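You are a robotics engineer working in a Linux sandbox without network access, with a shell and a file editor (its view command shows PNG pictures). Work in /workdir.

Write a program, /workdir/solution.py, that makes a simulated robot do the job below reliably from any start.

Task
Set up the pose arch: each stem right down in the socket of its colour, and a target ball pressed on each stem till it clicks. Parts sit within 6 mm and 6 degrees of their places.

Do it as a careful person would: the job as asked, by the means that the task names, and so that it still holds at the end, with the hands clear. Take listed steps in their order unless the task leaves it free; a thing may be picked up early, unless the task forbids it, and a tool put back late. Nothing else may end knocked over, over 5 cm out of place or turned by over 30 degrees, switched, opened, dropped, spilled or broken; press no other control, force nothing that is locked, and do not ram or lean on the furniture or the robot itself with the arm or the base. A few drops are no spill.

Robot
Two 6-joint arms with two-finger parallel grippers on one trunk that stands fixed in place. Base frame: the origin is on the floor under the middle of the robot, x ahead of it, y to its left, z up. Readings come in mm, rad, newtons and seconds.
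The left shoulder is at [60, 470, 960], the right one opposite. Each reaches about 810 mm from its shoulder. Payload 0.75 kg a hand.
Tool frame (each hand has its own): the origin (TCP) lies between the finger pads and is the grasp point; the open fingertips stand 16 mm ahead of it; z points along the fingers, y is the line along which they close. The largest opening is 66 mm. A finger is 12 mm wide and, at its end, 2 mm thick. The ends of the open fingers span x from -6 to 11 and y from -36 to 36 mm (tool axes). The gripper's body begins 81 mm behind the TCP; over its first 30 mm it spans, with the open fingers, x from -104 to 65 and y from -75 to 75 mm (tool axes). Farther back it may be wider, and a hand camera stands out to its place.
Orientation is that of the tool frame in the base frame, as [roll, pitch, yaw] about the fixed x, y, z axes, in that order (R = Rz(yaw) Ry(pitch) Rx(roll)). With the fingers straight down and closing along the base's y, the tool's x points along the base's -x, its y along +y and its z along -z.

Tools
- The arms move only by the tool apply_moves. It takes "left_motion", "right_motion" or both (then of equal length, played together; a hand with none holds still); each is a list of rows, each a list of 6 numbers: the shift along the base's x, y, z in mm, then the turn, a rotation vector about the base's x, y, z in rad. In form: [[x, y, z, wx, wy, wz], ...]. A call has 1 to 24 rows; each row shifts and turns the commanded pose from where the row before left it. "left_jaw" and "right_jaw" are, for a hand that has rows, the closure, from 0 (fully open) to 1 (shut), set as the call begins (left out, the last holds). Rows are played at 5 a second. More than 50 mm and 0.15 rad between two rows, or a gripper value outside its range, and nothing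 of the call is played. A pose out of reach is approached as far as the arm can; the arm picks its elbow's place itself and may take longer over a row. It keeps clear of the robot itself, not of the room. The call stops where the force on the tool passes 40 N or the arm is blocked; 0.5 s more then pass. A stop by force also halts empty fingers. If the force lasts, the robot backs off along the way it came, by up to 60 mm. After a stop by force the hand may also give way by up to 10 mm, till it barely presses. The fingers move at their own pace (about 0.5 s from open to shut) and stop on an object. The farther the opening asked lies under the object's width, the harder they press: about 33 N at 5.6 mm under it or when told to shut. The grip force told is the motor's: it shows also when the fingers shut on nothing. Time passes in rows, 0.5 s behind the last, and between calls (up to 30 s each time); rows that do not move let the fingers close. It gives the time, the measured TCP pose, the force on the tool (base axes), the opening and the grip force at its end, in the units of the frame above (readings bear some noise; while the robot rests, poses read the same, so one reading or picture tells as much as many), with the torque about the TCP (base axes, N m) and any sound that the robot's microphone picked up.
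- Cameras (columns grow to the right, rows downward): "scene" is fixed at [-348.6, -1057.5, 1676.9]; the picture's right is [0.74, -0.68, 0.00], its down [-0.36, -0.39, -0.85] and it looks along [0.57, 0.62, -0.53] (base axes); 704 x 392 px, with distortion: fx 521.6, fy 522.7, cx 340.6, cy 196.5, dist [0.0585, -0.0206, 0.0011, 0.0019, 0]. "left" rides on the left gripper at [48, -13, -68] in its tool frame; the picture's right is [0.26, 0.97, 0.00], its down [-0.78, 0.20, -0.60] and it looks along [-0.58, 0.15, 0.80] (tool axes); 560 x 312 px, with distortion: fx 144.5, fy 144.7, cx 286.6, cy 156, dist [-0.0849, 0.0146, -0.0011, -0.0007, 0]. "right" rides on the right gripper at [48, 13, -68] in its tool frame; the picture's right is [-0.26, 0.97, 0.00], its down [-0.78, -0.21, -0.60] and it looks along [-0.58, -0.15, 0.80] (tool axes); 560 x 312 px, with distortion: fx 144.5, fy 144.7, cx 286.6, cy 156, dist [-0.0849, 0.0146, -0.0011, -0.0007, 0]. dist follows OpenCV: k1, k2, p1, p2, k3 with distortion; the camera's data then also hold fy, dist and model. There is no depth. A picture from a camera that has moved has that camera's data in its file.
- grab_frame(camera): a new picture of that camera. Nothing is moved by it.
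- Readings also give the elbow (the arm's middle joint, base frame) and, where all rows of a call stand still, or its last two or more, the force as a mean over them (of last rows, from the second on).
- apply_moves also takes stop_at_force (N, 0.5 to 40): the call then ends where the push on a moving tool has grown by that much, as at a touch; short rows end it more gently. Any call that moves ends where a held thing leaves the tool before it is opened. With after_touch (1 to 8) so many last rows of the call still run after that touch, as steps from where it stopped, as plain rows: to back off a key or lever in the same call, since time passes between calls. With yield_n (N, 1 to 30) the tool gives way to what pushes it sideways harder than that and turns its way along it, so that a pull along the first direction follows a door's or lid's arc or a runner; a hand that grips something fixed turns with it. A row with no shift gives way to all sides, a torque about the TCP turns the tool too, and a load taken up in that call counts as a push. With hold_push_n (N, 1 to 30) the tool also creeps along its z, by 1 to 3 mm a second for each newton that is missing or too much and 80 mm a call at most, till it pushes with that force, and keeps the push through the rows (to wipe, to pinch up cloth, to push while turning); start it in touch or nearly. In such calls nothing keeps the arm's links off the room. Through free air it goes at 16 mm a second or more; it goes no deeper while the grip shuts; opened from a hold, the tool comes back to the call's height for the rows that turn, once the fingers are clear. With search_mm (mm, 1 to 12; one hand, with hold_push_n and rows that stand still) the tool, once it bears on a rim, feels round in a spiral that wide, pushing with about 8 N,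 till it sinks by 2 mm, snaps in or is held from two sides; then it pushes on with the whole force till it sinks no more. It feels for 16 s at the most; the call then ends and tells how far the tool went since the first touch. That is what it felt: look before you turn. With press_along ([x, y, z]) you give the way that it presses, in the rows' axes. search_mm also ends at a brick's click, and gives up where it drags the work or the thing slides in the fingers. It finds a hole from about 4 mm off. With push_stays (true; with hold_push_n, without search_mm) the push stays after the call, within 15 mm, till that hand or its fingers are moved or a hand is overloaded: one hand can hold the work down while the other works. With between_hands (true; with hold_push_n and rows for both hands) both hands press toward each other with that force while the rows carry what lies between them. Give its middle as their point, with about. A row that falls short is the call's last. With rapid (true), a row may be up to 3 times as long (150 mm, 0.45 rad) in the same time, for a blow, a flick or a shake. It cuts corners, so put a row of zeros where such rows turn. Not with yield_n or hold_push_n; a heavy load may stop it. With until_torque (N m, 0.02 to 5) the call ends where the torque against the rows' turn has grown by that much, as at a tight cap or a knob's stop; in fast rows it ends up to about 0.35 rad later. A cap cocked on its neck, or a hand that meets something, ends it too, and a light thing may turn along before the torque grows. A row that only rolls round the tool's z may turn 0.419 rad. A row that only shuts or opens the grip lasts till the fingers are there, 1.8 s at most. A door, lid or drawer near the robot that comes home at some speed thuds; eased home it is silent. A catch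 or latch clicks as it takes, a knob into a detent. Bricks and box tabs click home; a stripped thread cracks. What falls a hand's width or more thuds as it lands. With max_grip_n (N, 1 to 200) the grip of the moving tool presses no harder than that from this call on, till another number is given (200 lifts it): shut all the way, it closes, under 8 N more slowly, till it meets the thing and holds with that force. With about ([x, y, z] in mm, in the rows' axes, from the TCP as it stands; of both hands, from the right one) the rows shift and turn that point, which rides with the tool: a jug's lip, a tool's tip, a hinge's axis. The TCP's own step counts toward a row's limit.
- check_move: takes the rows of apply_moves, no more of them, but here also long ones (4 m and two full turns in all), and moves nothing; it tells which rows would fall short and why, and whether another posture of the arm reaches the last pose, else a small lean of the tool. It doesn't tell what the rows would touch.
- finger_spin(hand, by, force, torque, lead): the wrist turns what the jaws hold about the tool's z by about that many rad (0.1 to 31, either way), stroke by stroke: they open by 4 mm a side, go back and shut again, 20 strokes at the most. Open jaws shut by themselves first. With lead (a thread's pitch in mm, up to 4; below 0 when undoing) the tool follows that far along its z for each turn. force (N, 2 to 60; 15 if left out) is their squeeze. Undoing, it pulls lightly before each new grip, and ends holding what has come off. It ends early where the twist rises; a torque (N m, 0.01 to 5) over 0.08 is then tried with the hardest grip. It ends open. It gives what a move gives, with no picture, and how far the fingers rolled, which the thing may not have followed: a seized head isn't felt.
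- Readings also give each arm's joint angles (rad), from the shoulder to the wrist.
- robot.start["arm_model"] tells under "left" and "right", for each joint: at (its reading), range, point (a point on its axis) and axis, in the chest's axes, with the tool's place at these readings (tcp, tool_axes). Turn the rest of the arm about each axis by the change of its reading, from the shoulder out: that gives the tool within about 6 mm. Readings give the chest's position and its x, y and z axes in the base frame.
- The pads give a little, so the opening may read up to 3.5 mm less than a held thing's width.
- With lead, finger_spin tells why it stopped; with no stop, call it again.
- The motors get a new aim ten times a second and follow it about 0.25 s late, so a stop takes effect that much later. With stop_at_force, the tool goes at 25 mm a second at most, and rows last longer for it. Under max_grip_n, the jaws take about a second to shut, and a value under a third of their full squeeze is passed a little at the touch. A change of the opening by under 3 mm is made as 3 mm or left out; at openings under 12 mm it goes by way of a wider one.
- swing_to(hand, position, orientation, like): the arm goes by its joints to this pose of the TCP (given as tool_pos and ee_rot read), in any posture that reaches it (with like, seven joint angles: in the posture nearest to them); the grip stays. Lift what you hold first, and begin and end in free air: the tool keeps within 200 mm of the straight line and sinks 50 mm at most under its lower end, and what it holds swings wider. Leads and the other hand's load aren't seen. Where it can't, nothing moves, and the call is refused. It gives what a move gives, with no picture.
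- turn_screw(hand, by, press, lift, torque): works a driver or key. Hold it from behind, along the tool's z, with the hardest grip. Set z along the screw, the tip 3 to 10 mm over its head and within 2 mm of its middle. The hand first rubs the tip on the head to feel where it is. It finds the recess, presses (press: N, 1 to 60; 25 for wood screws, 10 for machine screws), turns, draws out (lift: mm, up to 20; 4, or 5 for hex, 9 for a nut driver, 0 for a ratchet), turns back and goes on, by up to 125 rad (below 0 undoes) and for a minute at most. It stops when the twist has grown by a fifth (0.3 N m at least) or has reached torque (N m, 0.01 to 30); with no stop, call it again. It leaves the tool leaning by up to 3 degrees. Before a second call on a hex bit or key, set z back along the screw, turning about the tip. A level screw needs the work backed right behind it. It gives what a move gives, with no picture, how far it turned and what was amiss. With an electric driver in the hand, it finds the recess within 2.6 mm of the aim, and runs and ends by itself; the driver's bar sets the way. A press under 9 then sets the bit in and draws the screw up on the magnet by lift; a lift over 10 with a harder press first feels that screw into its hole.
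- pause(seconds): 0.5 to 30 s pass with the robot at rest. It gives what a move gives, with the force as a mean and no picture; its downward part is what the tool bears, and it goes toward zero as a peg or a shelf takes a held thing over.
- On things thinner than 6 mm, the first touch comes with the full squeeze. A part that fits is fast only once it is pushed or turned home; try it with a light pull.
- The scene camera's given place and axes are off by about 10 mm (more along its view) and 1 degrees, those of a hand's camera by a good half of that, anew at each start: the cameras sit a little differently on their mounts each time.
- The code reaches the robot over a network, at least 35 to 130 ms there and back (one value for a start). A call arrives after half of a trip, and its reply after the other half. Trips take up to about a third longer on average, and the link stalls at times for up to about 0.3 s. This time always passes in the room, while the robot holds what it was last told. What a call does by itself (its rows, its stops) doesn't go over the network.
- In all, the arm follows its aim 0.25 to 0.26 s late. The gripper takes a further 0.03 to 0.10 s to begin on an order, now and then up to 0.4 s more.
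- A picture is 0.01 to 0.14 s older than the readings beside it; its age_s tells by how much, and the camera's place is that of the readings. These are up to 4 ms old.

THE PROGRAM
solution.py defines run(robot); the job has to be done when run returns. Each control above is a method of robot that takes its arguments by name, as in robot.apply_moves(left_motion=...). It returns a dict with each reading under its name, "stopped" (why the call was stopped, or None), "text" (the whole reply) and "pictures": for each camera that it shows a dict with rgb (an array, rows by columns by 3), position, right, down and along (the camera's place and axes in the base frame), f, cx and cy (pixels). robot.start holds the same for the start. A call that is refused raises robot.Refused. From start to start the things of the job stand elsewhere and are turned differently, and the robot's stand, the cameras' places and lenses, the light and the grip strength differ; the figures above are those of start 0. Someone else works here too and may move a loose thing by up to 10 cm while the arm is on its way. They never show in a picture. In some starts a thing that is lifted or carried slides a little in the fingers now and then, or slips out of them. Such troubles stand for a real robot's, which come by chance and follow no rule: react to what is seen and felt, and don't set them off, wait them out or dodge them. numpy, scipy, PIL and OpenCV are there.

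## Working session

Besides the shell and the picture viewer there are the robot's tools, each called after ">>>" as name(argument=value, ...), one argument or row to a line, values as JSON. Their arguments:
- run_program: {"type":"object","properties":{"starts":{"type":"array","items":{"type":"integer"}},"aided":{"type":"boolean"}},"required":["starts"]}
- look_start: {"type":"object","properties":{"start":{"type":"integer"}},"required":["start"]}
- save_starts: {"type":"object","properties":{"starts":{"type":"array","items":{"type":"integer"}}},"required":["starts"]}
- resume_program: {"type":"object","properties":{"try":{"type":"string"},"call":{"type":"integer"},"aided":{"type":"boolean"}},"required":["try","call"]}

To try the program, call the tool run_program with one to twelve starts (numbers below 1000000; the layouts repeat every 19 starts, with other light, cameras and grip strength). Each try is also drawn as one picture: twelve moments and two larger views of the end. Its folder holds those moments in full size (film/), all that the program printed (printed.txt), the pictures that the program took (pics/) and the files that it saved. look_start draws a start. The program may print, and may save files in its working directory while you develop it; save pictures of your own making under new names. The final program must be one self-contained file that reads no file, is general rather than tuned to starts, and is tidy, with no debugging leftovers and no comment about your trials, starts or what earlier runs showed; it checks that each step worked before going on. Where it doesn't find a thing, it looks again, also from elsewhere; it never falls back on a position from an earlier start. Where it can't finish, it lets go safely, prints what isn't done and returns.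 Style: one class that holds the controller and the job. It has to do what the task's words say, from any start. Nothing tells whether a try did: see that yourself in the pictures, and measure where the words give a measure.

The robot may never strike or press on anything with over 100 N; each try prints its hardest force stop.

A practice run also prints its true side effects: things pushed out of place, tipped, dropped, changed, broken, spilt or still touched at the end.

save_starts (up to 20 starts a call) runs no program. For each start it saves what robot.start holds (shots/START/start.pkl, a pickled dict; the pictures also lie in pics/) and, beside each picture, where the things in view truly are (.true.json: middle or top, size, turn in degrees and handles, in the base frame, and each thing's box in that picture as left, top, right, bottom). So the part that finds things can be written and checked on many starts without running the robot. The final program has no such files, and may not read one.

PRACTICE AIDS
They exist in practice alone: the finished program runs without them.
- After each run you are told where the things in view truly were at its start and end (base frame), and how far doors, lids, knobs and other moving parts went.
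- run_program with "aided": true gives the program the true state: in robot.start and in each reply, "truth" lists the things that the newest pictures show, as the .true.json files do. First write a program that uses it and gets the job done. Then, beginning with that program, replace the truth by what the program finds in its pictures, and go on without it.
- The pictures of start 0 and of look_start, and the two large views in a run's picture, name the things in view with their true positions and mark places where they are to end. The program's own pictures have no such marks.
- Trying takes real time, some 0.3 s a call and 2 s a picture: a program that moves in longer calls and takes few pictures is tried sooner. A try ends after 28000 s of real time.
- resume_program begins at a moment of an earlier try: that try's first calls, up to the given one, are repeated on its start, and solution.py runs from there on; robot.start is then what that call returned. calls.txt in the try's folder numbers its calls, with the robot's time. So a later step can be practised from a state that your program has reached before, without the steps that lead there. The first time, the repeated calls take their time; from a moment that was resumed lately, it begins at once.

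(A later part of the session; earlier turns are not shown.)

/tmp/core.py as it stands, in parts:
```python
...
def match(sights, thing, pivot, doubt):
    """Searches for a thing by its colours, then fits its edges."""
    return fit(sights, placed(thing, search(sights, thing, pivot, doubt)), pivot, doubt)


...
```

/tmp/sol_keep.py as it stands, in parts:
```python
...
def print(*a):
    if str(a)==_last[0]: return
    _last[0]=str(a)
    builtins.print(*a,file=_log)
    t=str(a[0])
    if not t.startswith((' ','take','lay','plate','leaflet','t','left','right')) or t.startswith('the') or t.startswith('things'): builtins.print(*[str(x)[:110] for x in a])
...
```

```bash
cd /workdir && cat src/c_arm.py
```

```text
# -------------------------------------------------------------------------------- the job

class PoseArchJob:
    """Drives both arms and sets up the arch."""

    BACK, RAISE = 45.0, 46.0  # how far a hand stands back from a part, and how far it lifts it

    def __init__(self, robot):
        self.robot, self.reading = robot, robot.start
        self.arms = {}
        for hand in SIDES:
            picture = robot.start["pictures"][hand]
            camera, axes = shift(*picture["position"]), np.c_[picture["right"], picture["down"], picture["along"]]
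            camera[:3, :3] = Rotation.from_matrix(axes).as_matrix()
            self.arms[hand] = Record(aim=self.read_pose(hand), offsets=np.zeros(6), bias=np.zeros((2, 6)),
                                     mount=inv(self.read_pose(hand)) @ camera, mount_step=np.zeros(6),
                                     cast=colour_cast([picture]), synced=False, load=None, grip=None)
        self.table = TABLE
        self.arch = Record(solids=arch_solids(), pose=None)
        self.rack = Record(solids=rack_solids(), pose=None)
        self.platform = Record(solids=[solid(box((-400, 190), 1600, (0, 835)))], pose=np.eye(4))
        self.plate = Record(solids=[solid(np.vstack([PLATE_TOP, PLATE_TOP * (1, 1, 0)]), "plain")], pose=None)
        self.leaflet = Record(solids=[solid(LEAFLET_SPACE)], pose=None)
        self.stems = {colour: new_stem(colour) for colour in STEM_LENGTH}
        self.balls = []
        self.sightings = []
        self.snaps = self.balls_gone = self.setbacks = 0
        self.last_seen = None
        self.random = np.random.default_rng(0)

    # --- the state of the arms

    def read_pose(self, hand):
        pose = shift(*self.reading[hand + "_tool_pos"])
        pose[:3, :3] = Rotation.from_euler("xyz", self.reading[hand + "_ee_rot"]).as_matrix()
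        return pose

    def joints(self, hand):
        signs = (-1, 1, 1, -1, 1, -1) if hand == "left" else 1
        return nearest_posture(hand, self.read_pose(hand), np.delete(self.reading[hand + "_joint angles"], 2) * signs)

    def links(self, hand, q):
        return links(hand, q + self.arms[hand].offsets)

    def postures(self, hand, poses):
        return postures(hand, poses) - self.arms[hand].offsets

    def tool(self, hand):
        """Where the tool truly is."""
        return self.links(hand, self.joints(hand)).tool

    def width(self, hand):
        return self.reading[hand + "_width"]

    def holds_well(self, hand):
        return abs(self.width(hand) - self.arms[hand].load.thickness) < 3

    def bears(self, hand):
        """Whether the hand rests on something; friction alone doesn't read as this much force upward."""
        return self.reading[hand + "_contact_force"][2] > 9

    def carried(self, hand):
        """The pose of the hand's load."""
        return self.tool(hand) @ self.arms[hand].grip

    def obstacles(self, skip=()):
        things = [self.platform, self.arch, self.rack, self.plate, self.leaflet, *self.stems.values(), *self.balls]
        held = [arm.load for arm in self.arms.values()]
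        return [thing for thing in things if thing.pose is not None and not among(thing, [*skip, *held])]

    def room(self, hand, q, width, skip=(), table=True):
        """The clearance of the arm and its load in each posture, from everything but the skipped things."""
        arm, load = self.links(hand, q), self.arms[hand].load
        points, needs = hand_points(width)
        if load is not None and not among(load, skip):
            points = np.vstack([points, carry(self.arms[hand].grip, load.hull)])
            needs = np.r_[needs, np.zeros(len(load.hull))]
        behind = carry(arm.tool, [0, 0, -130] * np.ones((1, 3)))[:, 0]
        limbs = np.r_[np.linspace(arm.points[:, 2], arm.points[:, 3], 8), np.linspace(arm.points[:, 3], behind, 3)]
        points = np.concatenate([carry(arm.tool, points), limbs.swapaxes(0, 1)], 1)
        free = points[..., 2].ravel() - self.table + (0 if table else 10)
        for thing in self.obstacles(skip):
            local = carry(inv(thing.pose), points.reshape(-1, 3))
            for body in thing.solids:
                free = np.minimum(free, distances(local, body, 80))
        return (free.reshape(len(q), -1) - np.r_[needs, np.full(len(limbs), 50)]).min(1)

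    # --- moving

    def order(self, side, aim, control, **arguments):
        """Calls a control that takes the commanded pose of this side's hand to the aim."""
        arm = self.arms[side]
        try:
            self.reading = control(**arguments)
        except self.robot.Refused as refusal:
            raise Setback("the %s arm refused: %s" % (side, refusal))
        self.snaps += any(line.startswith("heard") and ("snap" in line or "click" in line)
                          for line in self.reading["text"].splitlines())
        arm.aim = aim
        if self.reading["stopped"]:  # The commanded pose is then known only roughly, till the next swing.
            arm.aim, arm.synced = self.read_pose(side), False
            raise Setback("the %s arm %s" % (side, self.reading["stopped"]))

    def play(self, hand, aims, **options):
        """Sends commanded poses, one a row."""
        arm = self.arms[hand]
        for first in range(0, len(aims), 24):
            poses = np.concatenate([[arm.aim], aims[first:first + 24]])
            rows = np.c_[np.diff(poses[:, :3, 3], axis=0), to_step(poses[1:] @ inv(poses[:-1]))[:, 3:]]
            self.order(hand, poses[-1], self.robot.apply_moves, **{hand + "_motion": rows.tolist()}, **options)

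    def lead(self, hand, q, ways):
        """How far the command has to be ahead of joints that go these ways (1, -1, or 0 to stay)."""
        load, (back, forth) = weight(hand, q), self.arms[hand].bias
        return (ways * (JOINT_PLAY + JOINT_PLAY_LOADED * np.abs(load) + (forth - back) / 2)
                - JOINT_SAG * load + (forth + back) / 2)

    def follow(self, hand, path, force=None):
        """Takes the joints through these postures, one a row, making up for their sag and friction.

        With a force (a vector, N) the command also leads by what it takes to push so at the pads.
        """
        start, path = self.joints(hand), np.array([*path, path[-1]])
        ways, way, last = [], np.zeros(6), start
        for q in path:
            moves = np.abs(q - last) * JOINT_LEVER > 0.2
            way, last = np.where(moves, np.sign(q - last), way), np.where(moves, q, last)
            ways.append(way)
        command = path + self.lead(hand, path, np.array(ways))
        if force is not None:
            arm = self.links(hand, path)
            levers = np.cross(arm.axes, carry(arm.tool, [[PAD_X, 0, 9]]) - arm.points) / 1000
            command += np.clip(levers @ force / JOINT_STIFFNESS, -JOINT_LEAD, JOINT_LEAD)
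        self.play(hand, self.in_rows(hand, links(hand, np.clip(command, JOINT_MIN + 0.01, JOINT_MAX - 0.01)).tool))
        q = self.joints(hand)
        if force is None and self.arms[hand].synced and not self.bears(hand) and np.abs(q - path[-1]).max() < 0.04:
            for row, direction in enumerate((-1, 1)):
                moved = (way == direction) & ((q - start) * direction > 0.002)
                self.arms[hand].bias[row] += moved * (path[-1] - q) * (0.5, 0.5, 0.3, 0.2, 0.2, 0.2)

    def in_rows(self, hand, aims):
        """The same aims, with more in between wherever one row would be too long."""
        rows = [self.arms[hand].aim]
        for aim in aims:
            last = rows[-1]
            step = to_step(inv(last) @ aim)
            count = int(max(norm(step[:3]) / 49, norm(step[3:]) / 0.148)) + 1
            rows += [last @ from_step(step * k / count) for k in range(1, count)] + [aim]
        return np.array(rows[1:])

    def between(self, hand, start, end, mm=35.0):
        """Postures from start to end by the joints, slow at both ends."""
        tools = self.links(hand, np.linspace(start, end, 9)).tool
        steps = to_step(inv(tools[:-1]) @ tools[1:])
        count = 8 * max(norm(steps[:, :3], axis=1).max() / mm, norm(steps[:, 3:], axis=1).max() / 0.12)
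        pace = np.ones(int(max(count, np.abs(end - start).max() / 0.16)) + 2)
        pace[[0, -1]] = 0.4
        return start + np.outer(np.cumsum(pace) / pace.sum(), end - start)

    def safety(self, hand, stops):
        """How clear a way through these postures is: 12 or more is ample, under 0 is too tight."""
        path = np.vstack([stops[0]] + [self.between(hand, a, b, 15) for a, b in zip(stops, stops[1:])])
        room = self.room(hand, path, self.width(hand))
        gone = np.r_[0, np.cumsum(np.abs(np.diff(path, axis=0)) @ JOINT_LEVER)]
        wanted = np.minimum(22, np.minimum(room[0] + 0.1 * gone, room[-1] + 0.1 * (gone[-1] - gone)) - 2)
        margin, least = 12 + (room - wanted).min(), min(room[0], room[-1], 6) - 1
        return margin if margin >= 12 else min(margin, 11 * (room.min() - least))

    def route(self, hand, goal):
        """The postures of a way to the goal that keeps clear of everything known."""
        start, shoulder = self.joints(hand), np.array([0, 1, 0, 0, 0, 0])
        detours = [[start - up * shoulder] * (up > 0) + [goal - down * shoulder] * (down > 0)
                   for up, down in sorted(product((0, 0.15, 0.3, 0.55), repeat=2), key=sum)]
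        detours += [[start - 0.3 * shoulder, self.home(hand), goal - 0.3 * shoulder]]
        best, safety = None, -np.inf
        for detour in detours:
            found = self.safety(hand, [start, *detour, goal])
            if found >= 12:
                return [*detour, goal]
            if found > safety:
                best, safety = detour, found
        if safety < 4:  # Bend the best of these ways at random.
            best = np.array([start, *best, goal])
            for _ in range(200):
                bent = best + self.random.normal(0, 0.2, best.shape) * self.random.integers(0, 2, (len(best), 1))
                bent = np.clip(bent, JOINT_MIN + (0.1, 0.1, 0.45, 0.1, 0.1, 0.1), JOINT_MAX - 0.1)
                found = self.safety(hand, [start, *bent, goal])
                if found > safety:
                    best, safety = bent, found
                if safety > 8:
                    break
        if safety < 0:
            raise Setback("the %s arm has no clear way" % hand)
        return [*best, goal]

    def swing(self, hand, q):
        """Goes by the joints, which alone can take the wrist through its straight position."""
        pose = links(hand, q + self.lead(hand, q[None], 0)[0]).tool
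        signs = (-1, 1, 1, -1, 1, -1) if hand == "left" else 1
        self.order(hand, pose, self.robot.swing_to, hand=hand, position=pose[:3, 3].tolist(),
                   orientation=Rotation.from_matrix(pose[:3, :3]).as_euler("xyz").tolist(),
                   like=np.insert(q * signs, 2, 0).tolist())
        self.arms[hand].synced = True

    def travel(self, hand, goal):
        """Moves to a posture through free air, after getting the other arm out of the way."""
        other = "left" if hand == "right" else "right"
        if np.abs(self.joints(other) - self.home(other)).max() > 0.15:
            self.go(other, self.home(other))
        self.go(hand, goal)

    def go(self, hand, goal):
        stops = [self.joints(hand), *self.route(hand, goal)]
        path = np.vstack([self.between(hand, a, b) for a, b in zip(stops, stops[1:])])
        straight = np.abs(path[:, 4]) < 0.18
        for stretch in np.split(np.arange(len(path)), np.flatnonzero(np.diff(straight)) + 1):
            if straight[stretch[0]]:
                for row in [*stretch[3::4], min(stretch[-1] + 1, len(path) - 1)]:
                    self.swing(hand, path[row])
            else:
                self.follow(hand, path[stretch])
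        try:  # Rows that fall short near the trunk shift the commanded pose untold; a swing sets it anew.
            self.swing(hand, goal)
        except Setback:
            if not self.arms[hand].synced or np.abs(self.joints(hand) - goal).max() > 0.15:
                raise

    def home(self, hand):
        return postures(hand, shift(340, 520 * SIDES[hand], 1040) @ DOWN)[0]

    def line(self, hand, pose, mm=12.0):
        """The postures on a straight line from here to a true pose of the tool."""
        here, q, path = self.tool(hand), self.joints(hand), []
        step = to_step(inv(here) @ pose)
        count = int(max(norm(step[:3]) / mm, norm(step[3:]) / 0.08)) + 1
        for k in range(1, count + 1):
            both = self.postures(hand, here @ from_step(step * k / count))
            nearer = both[np.argmin(np.abs(both - q).sum(1))]
            within_limits = ease(nearer) >= -0.12 and min(*nearer - JOINT_MIN, *JOINT_MAX - nearer) >= 0
            if not within_limits or np.abs(nearer - q).max() > 0.6:
                raise Setback("the %s arm can't follow the line" % hand)
            q = nearer
            path.append(q)
        return path

    def move(self, hand, pose, within=None, mm=12.0):
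        """Moves the tool in a straight line; with within (mm), corrects it till it is that close or touches down."""
        self.follow(hand, self.line(hand, pose, mm))
        for attempt in range(8 if within else 0):
            error = to_step(inv(self.tool(hand)) @ pose)
            if norm(error[:3]) + 30 * norm(error[3:]) < within * (1 + 0.15 * attempt) or self.bears(hand):
                break
            self.follow(hand, self.line(hand, pose))

    def bring(self, hand, pose, **how):
        """Moves the load in a straight line to a pose."""
        self.move(hand, pose @ inv(self.arms[hand].grip), **how)

    def jaws(self, hand, width):
        """Opens or shuts the fingers with the arm at rest."""
        q = self.joints(hand)[None]
        rest = links(hand, q + self.lead(hand, q, 0)).tool
        self.play(hand, self.in_rows(hand, np.repeat(rest, 4, 0)), **{hand + "_jaw": 1 - width / WIDEST})

    # --- looking

    def look(self, hand):
        picture = self.robot.grab_frame(camera=hand)["pictures"][hand]
        view = develop(picture, self.tool(hand) @ self.mount(hand), self.arms[hand].cast)
        view.hand, view.joints, view.width, view.picture = hand, self.joints(hand), self.width(hand), picture
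        view.unmasked = mask_out(view, [Record(solids=finger_solids(view.width), pose=self.tool(hand))])
        return view

    def look_from_sides(self, hand, tool):
        """Pictures from either side of a pose of the tool, as far out as there is room."""
        views = []
        for side in (1, -1):
            for sideways in (32, 18):
                try:
                    path = self.line(hand, tool @ shift(y=side * sideways))
                except Setback:
                    continue
                if self.room(hand, np.array(path), self.width(hand)).min() > 4:
                    self.follow(hand, path)
                    views.append(self.look(hand))
                    break
        return views

    def mount(self, hand):
        return from_step(self.arms[hand].mount_step) @ self.arms[hand].mount

    def blockers(self, view, skip=()):
        """All that may hide something from this camera."""
        arm, tool = self.arms[view.hand], view.pose @ inv(self.mount(view.hand))
        things = [Record(solids=finger_solids(view.width), pose=tool)]
        if arm.load is not None and not among(arm.load, skip):
            things.append(placed(arm.load, tool @ arm.grip))
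        return things + self.obstacles(skip)

    def sights(self, views, *skip):
        return [(view, self.blockers(view, skip)) for view in views]

    def viewpoint(self, hand, point, distance, toward=(0, 0, -1), spin=None):
        """A clear posture whose camera has the point above the fingertips, looking about this way."""
        ahead = self.mount(hand)[:3, 3] + distance * unit(np.array([-0.12, 0, 1]))
        turns = np.array([turn("z", heading) @ turn("y", -tilt) @ turn("z", roll - heading) @ DOWN
                          for heading, tilt, roll in product(range(0, 360, 20), range(0, 76, 15), range(0, 360, 30))])
        tools = shift(*point) @ turns @ shift(*-ahead)
        q = self.postures(hand, tools)
        merit = (np.minimum(ease(q), 0.2) - np.radians(angle(tools[:, :3, 2], np.array(toward, float)))[:, None]
                 - 0.15 * np.abs(q - self.joints(hand)).sum(2))
        if spin is not None:
            merit -= np.radians(angle(tools[:, :3, 0], np.array(spin, float)))[:, None]
        q = q[ease(q) > 0][np.argsort(-merit[ease(q) > 0])]
        for first in range(0, min(len(q), 300), 20):
            clear = self.room(hand, q[first:first + 20], self.width(hand)) > 22
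            if clear.any():
                return q[first + np.argmax(clear)]
        return None

    # --- calibration

    def calibrate_mount(self, hand, views):
        """Finds how the camera sits on the hand from the outline of the open fingers; tells if that worked."""
        arm = self.arms[hand]
        images = [view.picture["rgb"] / np.percentile(view.picture["rgb"], 80) for view in views]
        arm.cast = colour_cast([view.picture for view in views])
        view = develop({**views[0].picture, "rgb": 75 * (np.max(images, 0) + np.mean(images, 0))}, arm.mount, arm.cast)
        fingers, tips, fits = Record(solids=finger_solids(views[0].width), pose=np.eye(4)), shift(z=5), []
        for depth in (0, -12, 12):
            start = search([(view, [])], placed(fingers, shift(-0.5 * depth, 0, depth)), tips, spread(6, 0.3))
            fits.append(fit([(view, [])], placed(fingers, shift(*start[:3, 3])), tips, spread(5, 0.25)))
        best = max(fits, key=lambda found: found.share)
        if best.share > 0.7:
            arm.mount = inv(best.pose) @ arm.mount
        return best.share > 0.7

    def dressed(self, fixture):
        """A fixture together with the stems that are taken to stand in it."""
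        if fixture is not self.rack:
            return fixture
        extra = [solid(carry(rack_cup(colour), body.corners), body.look)
                 for colour, stem in self.stems.items() if stem.state == "racked" for body in stem.solids]
        return Record(solids=fixture.solids + extra, pose=fixture.pose)

    def sight(self, view, fixture, doubt, starts=None):
        """Fits a fixture to a picture and keeps the result for the calibration."""
        model = self.dressed(fixture)
        racked = [stem for stem in self.stems.values() if stem.state == "racked"] * (fixture is self.rack)
        fits = [match(self.sights([view], fixture, *racked), placed(model, pose), view.pose, doubt)
                for pose in ([fixture.pose] if starts is None else starts)]
        best = max(fits, key=lambda found: found.share, default=None)
        if best is None or best.share < 0.5 or best.count < 50:
            return None
        covariance = inv(best.information + np.diag(spread(30, 10) ** -2.0)) + np.diag(spread(0.7, 0.2) ** 2)
        self.sightings.append(Record(hand=view.hand, joints=view.joints, fixture=fixture,
                                     seen=inv(view.pose) @ best.pose, weights=np.linalg.cholesky(inv(covariance)).T))
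        if fixture.pose is None:
            fixture.pose = best.pose
        return best

    def adjust(self):
        """Finds the joint offsets, camera mounts and fixture poses that explain all sightings best."""
        fixtures = [fixture for fixture in (self.arch, self.rack, self.plate) if fixture.pose is not None]
        doubt = np.r_[np.tile(np.r_[np.radians([1, 1, 1, 3, 3, 3]), spread(0.3, 0.4)], 2), 5]

        def unpack(x):
            for k, arm in enumerate(self.arms.values()):
                arm.offsets, arm.mount_step = x[12 * k:12 * k + 6], x[12 * k + 6:12 * k + 12]
            self.table = TABLE + x[24]
            for fixture, (px, py, yaw) in zip(fixtures, x[25:].reshape(-1, 3)):
                fixture.pose = shift(px, py, self.table) @ turn("z", yaw)

        def errors(x):
            unpack(x)
            parts = [x[:25] / doubt]
            for hand in SIDES:
                these = [s for s in self.sightings if s.hand == hand]
                if these:
                    cameras = self.links(hand, np.array([s.joints for s in these])).tool @ self.mount(hand)
                    steps = to_step(inv(cameras) @ [s.fixture.pose for s in these] @ inv([s.seen for s in these]))
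                    parts.append((np.array([s.weights for s in these]) @ steps[..., None]).ravel())
            return np.concatenate(parts)

        start = np.concatenate([*(np.r_[arm.offsets, arm.mount_step] for arm in self.arms.values()),
                                [self.table - TABLE],
                                *([*f.pose[:2, 3], np.degrees(to_step(f.pose)[5])] for f in fixtures)])
        scale = np.r_[doubt, np.ones(3 * len(fixtures))]
        unpack(least_squares(errors, start, loss="soft_l1", f_scale=2, x_scale=scale, max_nfev=20).x)
        for colour, stem in self.stems.items():
            if stem.state == "racked" and self.rack.pose is not None:
                stem.pose = self.rack.pose @ rack_cup(colour)

    def refresh(self, view):
        """Develops an earlier picture again, with the calibration as it now is."""
        pose = self.links(view.hand, view.joints).tool @ self.mount(view.hand)
        vars(view).update(vars(develop(view.picture, pose, self.arms[view.hand].cast)))
        return view

    def find_leaflet(self, views):
        poses = np.array([self.arch.pose @ shift(x, y) @ turn("z", yaw) for x in range(70, 240, 10)
                          for y in range(-200, 201, 15) for yaw in range(-28, 29, 4)])
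        self.leaflet.pose = best_placement(views, poses, LEAFLET_FACE, lambda view: view.colours["pale"])[0]
        print("leaflet", to_step(inv(self.arch.pose) @ self.leaflet.pose) * S6)  # DBG

    def find_plate(self, view):
        poses = np.array([self.arch.pose @ shift(x, y) @ turn("z", yaw) for x in range(-200, -79, 5)
                          for y in range(-360, -199, 5) for yaw in (-8, -4, 0, 4, 8)])
        pose, merit = best_placement([view], poses, PLATE_TOP, lambda view: -view.grey)
        if merit > 0.22:
            self.sight(view, self.plate, spread(4, 1.5), [pose])
        print("plate", to_step(inv(self.arch.pose) @ pose) * S6, merit)  # DBG

    def get_bearings(self, hand):
        """Looks from one group of stations after another till the hand has seen the fixtures. Gives the pictures."""
        side, views = SIDES[hand], []
        for stations in STATIONS:
            for x, y, z, tilt, yaw in stations:
                tool = shift(x, side * y, z) @ turn("z", side * yaw) @ turn("y", -tilt) @ DOWN
                self.travel(hand, postures(hand, tool)[0])
                views.append(self.look(hand))
            if self.calibrate_mount(hand, views):
                for view, fixture in product(views[-len(stations):], (self.arch, self.rack)):
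                    candidates = fixture_candidates(self.refresh(view), self.dressed(fixture))
                    self.sight(view, fixture, spread(8, 2.5), candidates)
            sightings = sum(sighting.hand == hand for sighting in self.sightings)
            if self.arch.pose is not None and self.rack.pose is not None and sightings > 1:
                self.adjust()
                return views
        raise Setback("the %s camera doesn't show the arch and the rack" % hand)

    def survey(self):
        """Finds what stands on the table, and calibrates both arms on the things that are screwed down."""
        for hand in SIDES:
            self.go(hand, self.home(hand))
        views = []
        for hand, side in SIDES.items():
            views += self.get_bearings(hand)
            if self.leaflet.pose is None:
                self.find_leaflet([self.refresh(view) for view in views])
            for toward, spin in (((1, -side, -1.2), -UP), ((1, 0.3 * side, -1), -UP), ((0.3, -side, -1.5), (-1, 0, 0))):
                posture = self.viewpoint(hand, carry(self.arch.pose, [0, 50 * side, 60]), 230, toward, spin)
                if posture is not None:
                    self.travel(hand, posture)
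                    views.append(self.look(hand))
                    for fixture in (self.arch, self.rack):
                        self.sight(views[-1], fixture, spread(4, 1.5))
                    self.adjust()
        self.find_leaflet([self.refresh(view) for view in views])
        self.last_seen = carry(self.arch.pose, [-100, -250, 0])
        for view in self.sweep(self.last_seen, 6):
            self.find_plate(view)
            self.adjust()
            self.notice_balls(self.refresh(view))
```

```bash
cd /workdir && grep -n "PECK purple right ball" -B16 -A22 runs/040_start5034/log.txt | cut -c1-150 | sed -n 1,70p
```

```text
207-  PECK yellow right ball 1 in spot -0.55 -0.11 at -0.70 -0.04 z -0.56 slope 0.12 515
208-  lost ball [-41.02 102.05 160.74]
209-  crowned [44. 26. 18.] [45. 29. 25.] [-0.92  1.95  0.29 -0.14 -1.17  1.8 ]
210-take ball right [   3.      0.      9.     -0.   -130.01   -0.  ] [ 0.66  0.5   2.01 -0.26  0.94 -0.17] 519
211-  change [ 1.43  0.53 -2.01 -0.13 -4.58  0.16] 0.0
212-  width 25.8 32.9
213-  grip 0.62 [-0.61  0.77 -0.14  1.12 -0.15 -3.24] 
214-  aim 23.0 31.0 [ 0.75  0.33  0.24 -0.29 -0.35 -1.33]
215-  grip 0.67 [ 0.1  -0.45  1.35 -0.01 -0.32  0.43] 
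216-  aim 78.0 108.0 [ 0.5  -0.95  0.46  0.33 -0.15 -1.52]
217-  aim 115.0 162.0 [ 0.51 -0.92  0.41  0.44 -0.25 -1.96]
218-   push 2.5 0 [-0.71 -0.47 12.65] 4.4
219-   push 2.5 0 [-0.86 -0.7  10.91] 4.1
220-   push 2.5 0 [-0.43 -1.42 10.  ] 7.4
221-   push 2.5 0 [-0.38 -1.96  9.99] 4.5
222-   push 4.5 0 [-0.29 -2.67  9.83] 8.0
223:  PECK purple right ball 0 miss spot -0.55 -0.11 at -0.49 -1.59 z 9.83 slope 0.59 552
224-   push 2.5 0 [-0.28 -0.54 10.87] 4.1
225-   push 2.5 0 [-0.08 -0.89 10.16] 6.8
226-   push 4.5 0 [ 0.66 -2.81  9.68] 7.7
227:  PECK purple right ball 1 miss spot 0.00 0.00 at -0.19 0.10 z 9.68 slope 0.59 559
228-   push 2.5 0 [-1.33 -0.44 11.41] 4.7
229-   push 2.5 0 [-1.29 -0.91 10.4 ] 4.5
230-   push 2.5 0 [-0.95 -1.33 10.36] 6.7
231-   push 4.5 0 [-0.32 -2.23 10.11] 8.0
232:  PECK purple right ball 2 miss spot 1.03 -0.02 at 2.08 -0.29 z 10.11 slope 0.59 566
233-   push 2.5 0 [-0.43  0.17 10.93] 3.5
234-   push 2.5 0 [ 0.07 -1.14 10.23] 6.0
235-   push 4.5 0 [ 0.01 -3.19  9.85] 8.4
236:  PECK purple right ball 3 miss spot 0.55 0.11 at -0.08 0.05 z 9.85 slope 0.59 571
237-   push 2.5 0 [-1.02 -1.13 10.3 ] 5.3
238-   push 2.5 0 [-0.02 -1.93  9.89] 6.4
239-   push 4.5 0 [ 0.31 -2.45  9.62] 7.0
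240:  PECK purple right ball 4 miss spot -1.51 0.14 at -2.11 -0.69 z 9.62 slope 0.59 578
241-   push 2.5 0 [ 0.22  0.56 10.31] 4.9
242-   push 2.5 0 [ 0.78 -1.08 10.24] 7.4
243-   push 4.5 0 [ 0.9 -2.1 10. ] 9.0
244:  PECK purple right ball 5 miss spot 1.03 -0.02 at 0.95 1.77 z 10.00 slope 0.59 584
245-   push 2.5 0 [ 1.23  0.63 11.56] 3.5
246-   push 2.5 0 [ 0.86  0.16 10.21] 6.4
247-   push 2.5 0 [ 1.5  -0.5  10.26] 7.7
248-   push 4.5 0 [ 1.39 -1.92  9.76] 7.9
249:  PECK purple right ball 6 miss spot 1.03 -0.02 at 0.24 1.27 z 9.76 slope 0.59 592
250-   push 2.5 0 [ 0.38  0.37 11.26] 4.1
251-   push 2.5 0 [ 0.1  -0.67 10.33] 6.1
252-   push 2.5 0 [ 0.49 -0.88 10.23] 6.3
253-   push 4.5 0 [ 0.79 -1.71  9.95] 7.4
254:  PECK purple right ball 7 miss spot 0.97 -0.26 at 0.80 -0.14 z 9.95 slope 0.59 600
255-   push 2.5 0 [ 0.25  0.03 11.6 ] 3.4
256-   push 2.5 0 [ 0.26 -0.26  9.88] 5.4
257-   push 2.5 0 [ 0.48 -1.17  9.8 ] 6.3
258-   push 4.5 0 [ 0.94 -1.99  9.39] 7.1
259:  PECK purple right ball 8 miss spot -1.45 0.39 at -1.64 0.93 z 9.39 slope 0.59 606
260-   push 2.5 0 [ 0.14 -0.23 10.66] 4.5
261-   push 2.5 0 [ 1.68 -0.14  9.64] 5.7
262-   push 2.5 0 [ 1.81 -0.85  9.7 ] 6.3
263-   push 4.5 0 [ 2.08 -0.98  9.59] 9.1
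264:  PECK purple right ball 9 miss spot -1.34 -0.16 at -2.85 0.81 z 9.59 slope 0.59 613
265-   push 2.5 0 [ 0.78  0.18 10.77] 5.4
266-   push 2.5 0 [ 0.7   0.38 10.42] 5.3
267-   push 4.5 0 [ 0.95 -1.03  9.82] 8.3
268:  PECK purple right ball 10 miss spot -1.10 -0.23 at -1.99 -0.40 z 9.82 slope 0.59 619
269-   push 2.5 0 [-1.07  0.68 11.17] 4.8
270-   push 2.5 0 [-0.3   0.04 10.38] 5.6
271-   push 4.5 0 [ 0.44 -0.82 10.15] 7.9
272:  PECK purple right ball 11 miss spot 1.58 0.10 at 2.25 0.65 z 10.15 slope 0.59 625
273-  aim 25.0 33.0 [ 3.07  0.95 -0.23  0.43  0.67 -1.7 ]
274-  grip 0.84 [-0.36 -0.24  0.46  0.05  0.27  0.02] 
275-  aim 75.0 109.0 [ 2.09 -0.06  0.59 -0.2   0.21 -2.31]
276-  aim 106.0 167.0 [ 2.   -0.22  0.52 -0.45  1.06 -1.29]
```

```bash
cd /workdir && sed -n 277,345p runs/040_start5034/log.txt | cut -c1-150
```

```text
   push 2.5 0 [-0.2   0.08 12.71] 4.3
   push 2.5 0 [-0.09 -0.65 10.78] 5.4
   push 2.5 0 [ 0.53 -1.06  9.36] 4.6
   push 2.5 0 [ 1.1  -1.93  9.28] 6.5
   push 4.5 0 [ 0.97 -1.96  9.2 ] 7.7
  PECK purple right ball 0 miss spot -0.55 -0.11 at -1.34 -0.98 z 9.20 slope 0.55 643
   push 2.5 0 [-1.12 -1.53  9.95] 4.7
   push 2.5 0 [-0.82 -2.1   9.85] 3.7
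   push 4.5 0 [-0.1  -2.75 10.08] 6.9
  PECK purple right ball 1 miss spot 0.07 0.24 at 1.26 -0.95 z 10.08 slope 0.55 649
   push 2.5 0 [-0.23 -0.2  10.88] 5.0
   push 2.5 0 [ 0.26 -0.62 10.02] 6.2
   push 4.5 0 [ 1.15 -2.84  9.67] 7.9
  PECK purple right ball 2 miss spot -0.17 0.31 at -0.55 0.84 z 9.67 slope 0.55 654
   push 2.5 0 [ 1.13 -0.3  11.97] 4.4
   push 2.5 0 [ 0.83 -0.58 10.35] 4.2
   push 2.5 0 [ 0.68 -1.08  9.75] 3.6
   push 4.5 0 [ 1.39 -2.04  9.83] 6.8
  PECK purple right ball 3 miss spot 0.24 -0.07 at -0.55 -0.02 z 9.83 slope 0.55 660
   push 2.5 0 [ 0.76  0.34 10.86] 3.9
   push 2.5 0 [ 0.55 -0.07  9.75] 6.6
   push 2.5 0 [ 0.72 -0.56  9.62] 5.8
   push 4.5 0 [ 1.58 -2.09  9.64] 9.4
  PECK purple right ball 4 miss spot 0.86 0.28 at 0.64 1.25 z 9.64 slope 0.55 666
   push 2.5 0 [ 0.9  -1.27 10.29] 4.1
   push 2.5 0 [ 1.75 -0.43  8.94] 3.7
   push 2.5 0 [ 1.6  -0.35  8.93] 5.1
   push 4.5 0 [ 2.36 -1.84  8.36] 7.4
  PECK purple right ball 5 miss spot -2.23 0.36 at -4.63 -0.06 z 8.36 slope 0.55 672
   push 2.5 0 [ 0.06 -1.12 11.07] 4.2
   push 2.5 0 [-1.02 -0.68  9.5 ] 3.1
   push 2.5 0 [-0.27 -1.09  9.67] 4.7
   push 4.5 0 [-0.3  -1.53  9.23] 8.2
  PECK purple right ball 6 miss spot -2.23 0.36 at -0.73 0.22 z 9.23 slope 0.55 679
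   push 2.5 0 [ 0.51 -0.46  9.53] 3.5
   push 2.5 0 [1.   0.13 7.83] 4.8
   push 2.5 0 [0.15 0.6  5.23] 1.9
   push 5.226655831958055 0 [ 0.78 -2.67  3.67] 6.3
   push 3.668235353953037 0 [ 0.69 -2.49  3.59] 4.8
   push 3.591197298129032 4 [ 1.75 -0.9   3.14] 10.6
   push 3.1432659883530505 8 [ 2.64 -0.24  2.65] 14.2
   push 3.0 12 [ 3.75 -0.54  2.15] 19.4
   push 3.0 16 [ 3.82 -0.24  1.82] 21.0
   push 3.0 20 [ 3.62 -0.2   1.72] 25.0
   push 3.0 24 [ 3.86 -0.13  1.4 ] 25.9
  PECK purple right ball 7 miss spot -2.30 0.12 at -2.72 1.33 z 1.40 slope 0.55 694
lay ball right [-208.53    4.21   26.18  147.86   85.37  -51.25] 696
  grip 0.89 [ 0.06  0.03  0.07 -0.8   0.12  0.9 ] 
  examined [-212.65    0.37   15.14] tilt 70.0 yaw 59.0 3 16.6
take ball right [   3.      0.      6.5    -0.   -105.01   -0.  ] [0.47 0.32 2.33 0.19 0.62 2.64] 719
  change [ 0.01  0.11 -1.36 -0.2   1.63  0.73] 0.0
  width 25.8 33.2
  grip 0.79 [ 0.21  0.21  0.37  0.45  0.86 -1.32] 
  aim 4.0 19.0 [-0.66  0.44 -1.22 -0.01 -0.01 -0.01]
  grip 0.81 [-0.38 -0.16  1.07  0.23  0.65 -0.4 ] 
  aim 13.0 100.0 [ 1.55 -0.21 -0.39 -0.18  0.3   0.05]
the purple place isn't plain to see
  aim 5.0 21.0 [-0.87 -0.79 -1.28  0.09  0.01  0.04]
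  grip 0.81 [-0.22 -0.1   0.42  0.15 -0.29 -0.02] 
  aim 7.0 100.0 [ 2.01 -0.59  0.11 -0.01  0.05  0.06]
the purple place isn't plain to see
lay ball right [-138.5   -63.94   26.62   76.37  132.28  -20.46] 756
  grip 0.84 [ 0.05  0.04  0.1   0.08 -0.02 -0.14] 
  examined [-137.92  -69.67   14.44] tilt 74.0 yaw 114.0 3 50.7
take ball right [   3.      0.      9.     -0.   -105.01   -0.  ] [ 0.95  0.81  1.31 -0.05  0.95  2.17] 779
  change [ 0.46  0.37 -1.63 -0.01  0.18  0.04] 0.0
  width 25.8 33.0
  grip 0.53 [ 0.17  0.14  0.22 -0.09  0.23  0.39] 
  aim 6.0 20.0 [-0.83  0.2  -0.92  0.2  -0.06  0.03]
```

```bash
cd /workdir && cat > /tmp/r70.py <<'EOF'
import glob,re,numpy as np
rows=[]
for f in sorted(glob.glob('runs/0[2-4]*/log.txt')):
    seq=[]
    for l in open(f):
        m=re.match(r'\s+push (\S+) (\S+) \[(.*?)\] (\S+)',l)
        if m:
            seq.append((float(m[2]),*map(float,m[3].split()),float(m[4])))
        elif 'PECK' in l:
            if ' ball ' in l and seq and seq[-1][3]<5.5 and seq[-1][3]>-3:
                s=np.array(seq); ok=' in ' in l
                ent=s[s[:,3]<7.5][0]
                rows.append((ok,s[-1,0],*(s[-1,1:3]-ent[1:3]),*s[-1,1:4],s[:,4].max(),f.split('/')[1],l.split()[1],l.split()[2]))
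            seq=[]
print(len(rows))
for r in rows:
    if not r[0] or r[1]>=20: print(r[0],r[1],np.round(r[2:8],1),*r[8:])
ok=np.array([r[1:8] for r in rows if r[0]])
print(np.percentile(np.hypot(ok[:,3],ok[:,4]),[50,75,90,97]))
for fo in (4,8,12,16,20,24):
    k=ok[:,0]==fo
    if k.any(): print(fo,k.sum(),np.hypot(ok[k,3],ok[k,4]).mean().round(2),ok[k,6].mean().round(1))
EOF
python /tmp/r70.py
```

```text
433
True 20.0 [-1.6  3.7 -2.4  3.4 -2.4 26.4] 031_start201 purple right
False 20.0 [ 2.7 -4.5  2.8 -3.7 -0.4 25. ] 032_start381 yellow right
False 20.0 [ 3.2 -5.6  3.  -4.6 -1.1 25.6] 032_start381 yellow right
True 28.0 [ 1.  -1.   1.7 -1.7 -0.5 29.3] 032_start383 blue right
False 16.0 [-0.4  0.4 -0.5  0.5  0.6 22.9] 032_start389 purple right
True 24.0 [ 2.3 -5.   2.5 -4.7 -1.8 26.4] 033_start381 yellow right
False 24.0 [ 0.8 -0.9  1.1 -0.9  2.2 26. ] 035_start2005 green right
False 24.0 [ 0.5 -1.1  0.7  0.2  2.  25.4] 035_start2005 green right
False 24.0 [-0.3 -0.8 -0.7  0.   0.8 19.7] 035_start2005 green right
True 24.0 [ 0.5 -1.4 -0.  -0.6 -1.6 24. ] 035_start2005 green right
True 20.0 [ 0.1  1.1  0.2  1.6 -0.4 18.9] 035_start2005 blue right
False 24.0 [-0.6  2.5  0.5  1.6  3.5 32.3] 036_start573 red left
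False 24.0 [ 1.1 -1.4  0.9 -1.2 -0.7 24.9] 036_start582 green right
False 24.0 [ 1.7 -1.3  1.4 -1.5 -0.7 25.2] 036_start582 green right
False 24.0 [ 0.8 -0.4  1.5 -1.2 -1.2 25.2] 036_start582 green right
False 24.0 [ 0.6 -1.   0.7 -1.4 -1.  26. ] 036_start582 green right
False 24.0 [ 1.6 -0.3  1.2 -1.1 -1.1 24.5] 036_start582 green right
False 24.0 [ 1.6 -0.4  1.5 -0.8 -1.  24.9] 036_start582 green right
False 24.0 [ 1.3 -0.8  1.8 -1.4 -1.3 26.2] 036_start582 green right
True 20.0 [-0.1 -0.8  0.  -0.4 -0.  22.1] 036_start587 green right
True 20.0 [ 0.2 -0.2 -0.   0.1 -0.3 22.3] 036_start587 blue right
True 20.0 [ 0.5  0.6  0.4  0.4  0.1 18.4] 037_start3003 blue right
True 20.0 [-0.4 -0.2 -0.1 -0.4  0.3 22. ] 037_start3012 green right
False 24.0 [ 2.  -0.3  1.9 -1.3 -2.1 25.2] 038_start3014 blue right
True 20.0 [-0.6 -0.3 -0.2 -1.1 -0.8 21.2] 038_start3016 green right
True 20.0 [ 0.6  0.4  0.7  0.9  0.7 21.8] 038_start4113 green left
True 20.0 [ 1.8 -0.5  1.7 -0.3 -0.4 23.4] 038_start4118 blue right
True 20.0 [ 0.7  0.5  0.8 -0.1  0.3 20.7] 039_start5017 green right
True 24.0 [ 0.9  0.7  0.5  0.5 -1.4 25.9] 039_start5019 blue right
True 20.0 [-3.   0.5 -1.2 -0.9 -1.9 18.8] 039_start5024 blue right
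True 20.0 [ 1.9  0.2  2.5  0.  -0.2 20.5] 039_start5025 yellow left
True 20.0 [ 1.7  1.1  1.   0.8 -1.1 23. ] 039_start5027 blue right
True 20.0 [ 0.2 -0.   0.2 -0.  -0.2 20.6] 040_start5024 green right
True 20.0 [ 0.6 -0.   1.   0.  -0.5 20.6] 040_start5032 green right
False 24.0 [ 3.7 -0.7  3.9 -0.1  1.4 25.9] 040_start5034 purple right
[1.51822265 2.4303292  3.56863117 4.83152955]
8 9 1.87 13.4
12 261 2.09 17.1
16 128 1.24 18.7
20 15 1.24 21.4
24 3 2.23 25.4
```

```bash
cd /workdir && grep -n "PECK green right ball" -B9 -A4 runs/036_start582/log.txt | cut -c1-150 | sed -n 1,48p; echo ......; grep -n "PECK blue right ball" -B12 -A6 runs/038_start3014/log.txt | cut -c1-150 | sed -n 1,60p
```

```text
207-  aim 20.0 27.0 [-0.14  1.28 -2.05  0.12 -0.09 -0.73]
208-  grip 0.66 [ 0.45  0.18  0.19 -2.77 -0.71  4.75] 
209-  aim 79.0 103.0 [-1.76  1.87 -0.58  0.51 -0.57 -0.37]
210-  aim 97.0 145.0 [-1.66  1.87 -0.62  0.81 -0.31 -0.05]
211-   push 2.5 0 [-0.28 -0.46 12.88] 2.3
212-   push 2.5 0 [-0.   -0.48  9.59] 1.8
213-   push 2.5 0 [-0.09  0.04  8.5 ] 2.8
214-   push 2.5 0 [ 0.21 -0.13  8.53] 2.4
215-   push 4.5 0 [ 0.46 -0.19  8.45] 4.8
216:  PECK green right ball 0 miss spot -0.49 0.08 at -0.40 0.11 z 8.45 slope 0.11 646
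217-   push 2.5 0 [-0.58  0.76  9.98] 2.6
218-   push 2.5 0 [-0.47  0.79  9.79] 2.2
219-   push 4.5 0 [-0.25  0.7   7.9 ] 2.2
220-   push 2.5 0 [-0.21  0.57  7.51] 2.3
--
222-   push 5.424134332528638 0 [0.02 0.32 2.24] 3.7
223-   push 3.0 0 [-0.15  0.01  0.15] 2.8
224-   push 3.0 0 [-0.03  0.14 -0.23] 3.1
225-   push 3.0 4 [ 0.35  0.58 -0.59] 6.7
226-   push 3.0 8 [ 0.67  0.53 -0.79] 10.7
227-   push 3.0 12 [ 0.74  0.22 -0.78] 13.2
228-   push 3.0 16 [ 0.77  0.13 -0.88] 16.9
229-   push 3.0 20 [ 0.83 -0.18 -0.98] 21.9
230-   push 3.0 24 [ 0.86 -1.22 -0.67] 24.9
231:  PECK green right ball 1 miss spot -1.77 0.04 at -1.47 0.67 z -0.67 slope 0.11 665
232-   push 2.5 0 [-0.51 -0.14 10.  ] 1.6
233-   push 2.5 0 [-0.21  0.41  8.61] 2.9
234-   push 2.5 0 [-0.22  0.41  8.6 ] 3.5
235-   push 4.5 0 [0.07 0.69 8.52] 3.5
236:  PECK green right ball 2 miss spot 0.74 -0.12 at 0.83 -0.02 z 8.52 slope 0.11 676
237-   push 2.5 0 [-0.2   0.09 10.51] 2.1
238-   push 2.5 0 [-0.23 -0.26  9.23] 3.5
239-   push 2.5 0 [-0.02 -0.24  7.84] 1.5
240-   push 2.5 0 [-0.36 -0.27  6.14] 2.6
--
242-   push 4.738115995313478 0 [-0.06 -0.49  1.25] 1.7
243-   push 3.0 0 [ 0.14 -0.39 -0.23] 3.0
244-   push 3.0 0 [ 0.34 -0.27 -0.32] 4.0
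245-   push 3.0 4 [ 0.46 -0.04 -0.48] 4.0
246-   push 3.0 8 [ 0.55 -0.85 -0.57] 8.2
247-   push 3.0 12 [ 0.74 -0.62 -0.65] 15.3
248-   push 3.0 16 [ 1.02 -0.03 -0.86] 17.0
249-   push 3.0 20 [ 1.03 -1.91 -0.49] 14.7
250-   push 3.0 24 [ 1.37 -1.54 -0.69] 25.2
251:  PECK green right ball 3 miss spot -2.05 -0.17 at -2.28 -0.71 z -0.69 slope 0.11 694
252-   push 2.5 0 [ 0.65 -0.73  7.51] 1.5
253-   push 2.5 0 [ 0.62 -0.79  4.52] 2.3
254-   push 4.516452592990618 0 [ 0.8  -0.7   0.74] 1.9
......
272-  crowned [32. 31. 20.] [41. 32. 25.] [ 0.5   0.31  0.85 -0.47 -0.81 -1.48]
273-take ball right [   3.      0.      6.5    -0.   -105.01   -0.  ] [ 0.32  0.56  1.84  0.13  0.82 -1.2 ] 626
274-  change [-0.09 -0.07 -0.49  0.12  2.11 -0.46] 0.0
275-  width 25.8 26.2
276-  grip 0.51 [ 0.88 -0.03  0.48  3.05 -0.17 -5.85] SLID
277-  aim 19.0 21.0 [ 0.93 -1.11 -0.01  0.12 -0.39 -1.32]
278-  grip 0.58 [ 0.42  0.45  0.42 -2.97  0.26  5.99] SLID
279-  aim 73.0 102.0 [-1.81 -0.4   1.1   0.49 -1.33 -1.56]
280-  aim 106.0 148.0 [-1.92 -0.4   1.24  0.65 -1.45 -1.85]
281-   push 2.5 0 [-1.1  -0.41 10.41] 4.9
282-   push 2.5 0 [0.38 0.82 9.79] 9.4
283-   push 4.5 0 [1.45 1.68 9.52] 11.1
284:  PECK blue right ball 0 miss spot -0.50 0.07 at -0.76 0.94 z 9.52 slope 0.18 662
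285-   push 2.5 0 [-0.07  0.36 10.  ] 7.5
286-   push 2.5 0 [1.4  1.63 9.55] 10.0
287-   push 4.5 0 [1.65 1.98 9.47] 11.9
288:  PECK blue right ball 1 miss spot -0.03 -0.25 at -1.03 0.98 z 9.47 slope 0.18 669
289-   push 2.5 0 [-0.52 -0.88 10.1 ] 6.8
290-   push 2.5 0 [0.67 0.65 9.69] 8.7
291-   push 4.5 0 [1.92 2.77 9.54] 13.5
292:  PECK blue right ball 2 miss spot 0.25 -0.03 at 0.24 -0.36 z 9.54 slope 0.18 678
293-   push 2.5 0 [-0.17  0.02  9.94] 6.7
294-   push 2.5 0 [-0.02 -0.8   7.57] 5.6
295-   push 2.5 0 [-0.17 -1.03  6.47] 5.3
296-   push 2.5 0 [-0.15 -0.63  5.04] 6.0
297-   push 5.036939159069675 0 [ 0.06 -0.22  0.95] 8.0
298-   push 3.0 0 [1.18 0.16 0.6 ] 9.1
299-   push 3.0 4 [1.38 0.6  0.4 ] 13.4
300-   push 3.0 8 [1.32 0.16 0.28] 12.7
301-   push 3.0 12 [ 0.86 -1.16  0.26] 12.1
302-   push 3.0 16 [1.46 0.25 0.35] 23.4
303-   push 3.0 20 [ 1.17 -0.76  0.12] 20.2
304-   push 3.0 24 [ 1.75 -0.51 -1.63] 25.2
305-   push 3.0 24 [ 1.86 -1.32 -2.08] 23.4
306:  PECK blue right ball 3 miss spot -1.55 -0.29 at -1.07 -2.05 z -2.08 slope 0.18 697
307-lay ball right [-218.5   -41.06   26.62  -76.37  132.28   20.46] 699
308-  grip 0.56 [ 0.42 -0.03  0.24  2.89 -0.   -5.76] SLID
309-  examined [-213.64  -31.4    15.97] tilt 74.0 yaw -125.0 3 37.2
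310-take ball right [   3.      0.      6.5    -0.   -105.01   -0.  ] [ 0.97  0.61  1.74  0.11  0.76 -0.03] 719
311-  change [ 0.04 -0.45  0.04 -0.51  0.78  1.91] 0.0
312-  width 25.8 25.9
313-  grip 0.75 [ 0.52  0.16  0.51  0.29  0.47 -1.41] 
314-  aim 19.0 20.0 [ 1.54 -1.24 -0.18  0.16 -0.54 -1.16]
315-  grip 0.76 [-0.37 -0.27  0.14 -0.47 -0.03  1.43] 
316-  aim 71.0 95.0 [-1.31 -0.12  0.97 -0.2  -1.68 -1.39]
317-  aim 109.0 138.0 [-1.4  -0.19  0.98 -0.57 -2.23 -1.91]
318-   push 2.5 0 [-0.12 -0.24 11.66] 6.4
319-   push 2.5 0 [-0.25 -0.59  9.16] 6.8
320-   push 2.5 0 [0.11 0.06 9.03] 7.0
321-   push 4.5 0 [1.3  2.81 8.65] 8.1
322:  PECK blue right ball 0 miss spot -0.49 0.08 at -0.59 0.16 z 8.65 slope 0.16 753
323-   push 2.5 0 [0.19 0.22 9.05] 6.5
324-   push 2.5 0 [1.06 2.09 8.77] 9.0
325-   push 4.5 0 [1.26 1.89 8.76] 8.8
326:  PECK blue right ball 1 miss spot -1.77 0.03 at -1.85 0.23 z 8.76 slope 0.16 759
327-   push 2.5 0 [ 0.49  0.48 10.38] 5.5
328-   push 2.5 0 [-0.32 -0.27  8.46] 5.6
329-   push 2.5 0 [-0.31  0.2   7.11] 6.3
330-   push 2.5 0 [-0.02 -0.07  6.01] 6.4
331-   push 2.5 0 [0.44 0.6  5.06] 6.2
```

```bash
cd /workdir && grep -l "isn't plain to see" runs/0[2-4]*/log.txt | while read f; do echo $f; grep -B1 "isn't plain to see" $f | grep "aim" | awk '{printf "%.2f(%d) ", $2/$3, $3}'; grep "isn't plain to see" $f | sort | uniq -c; done; cat runs/0[34]*/log.txt | grep "^  aim" | awk '$3>50{printf "%.1f\n", $2/$3}' | sort | uniq -c
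```

```text
runs/036_start582/log.txt
0.21(92)       1 the green place isn't plain to see
runs/040_start5034/log.txt
0.13(100) 0.07(100) 0.16(96) 0.15(97) 0.11(105) 0.08(106) 0.14(97) 0.17(103)       8 the purple place isn't plain to see
      5 0.1
      4 0.2
      1 0.4
     18 0.5
    167 0.6
    409 0.7
    565 0.8
    791 0.9
     49 1.0
```

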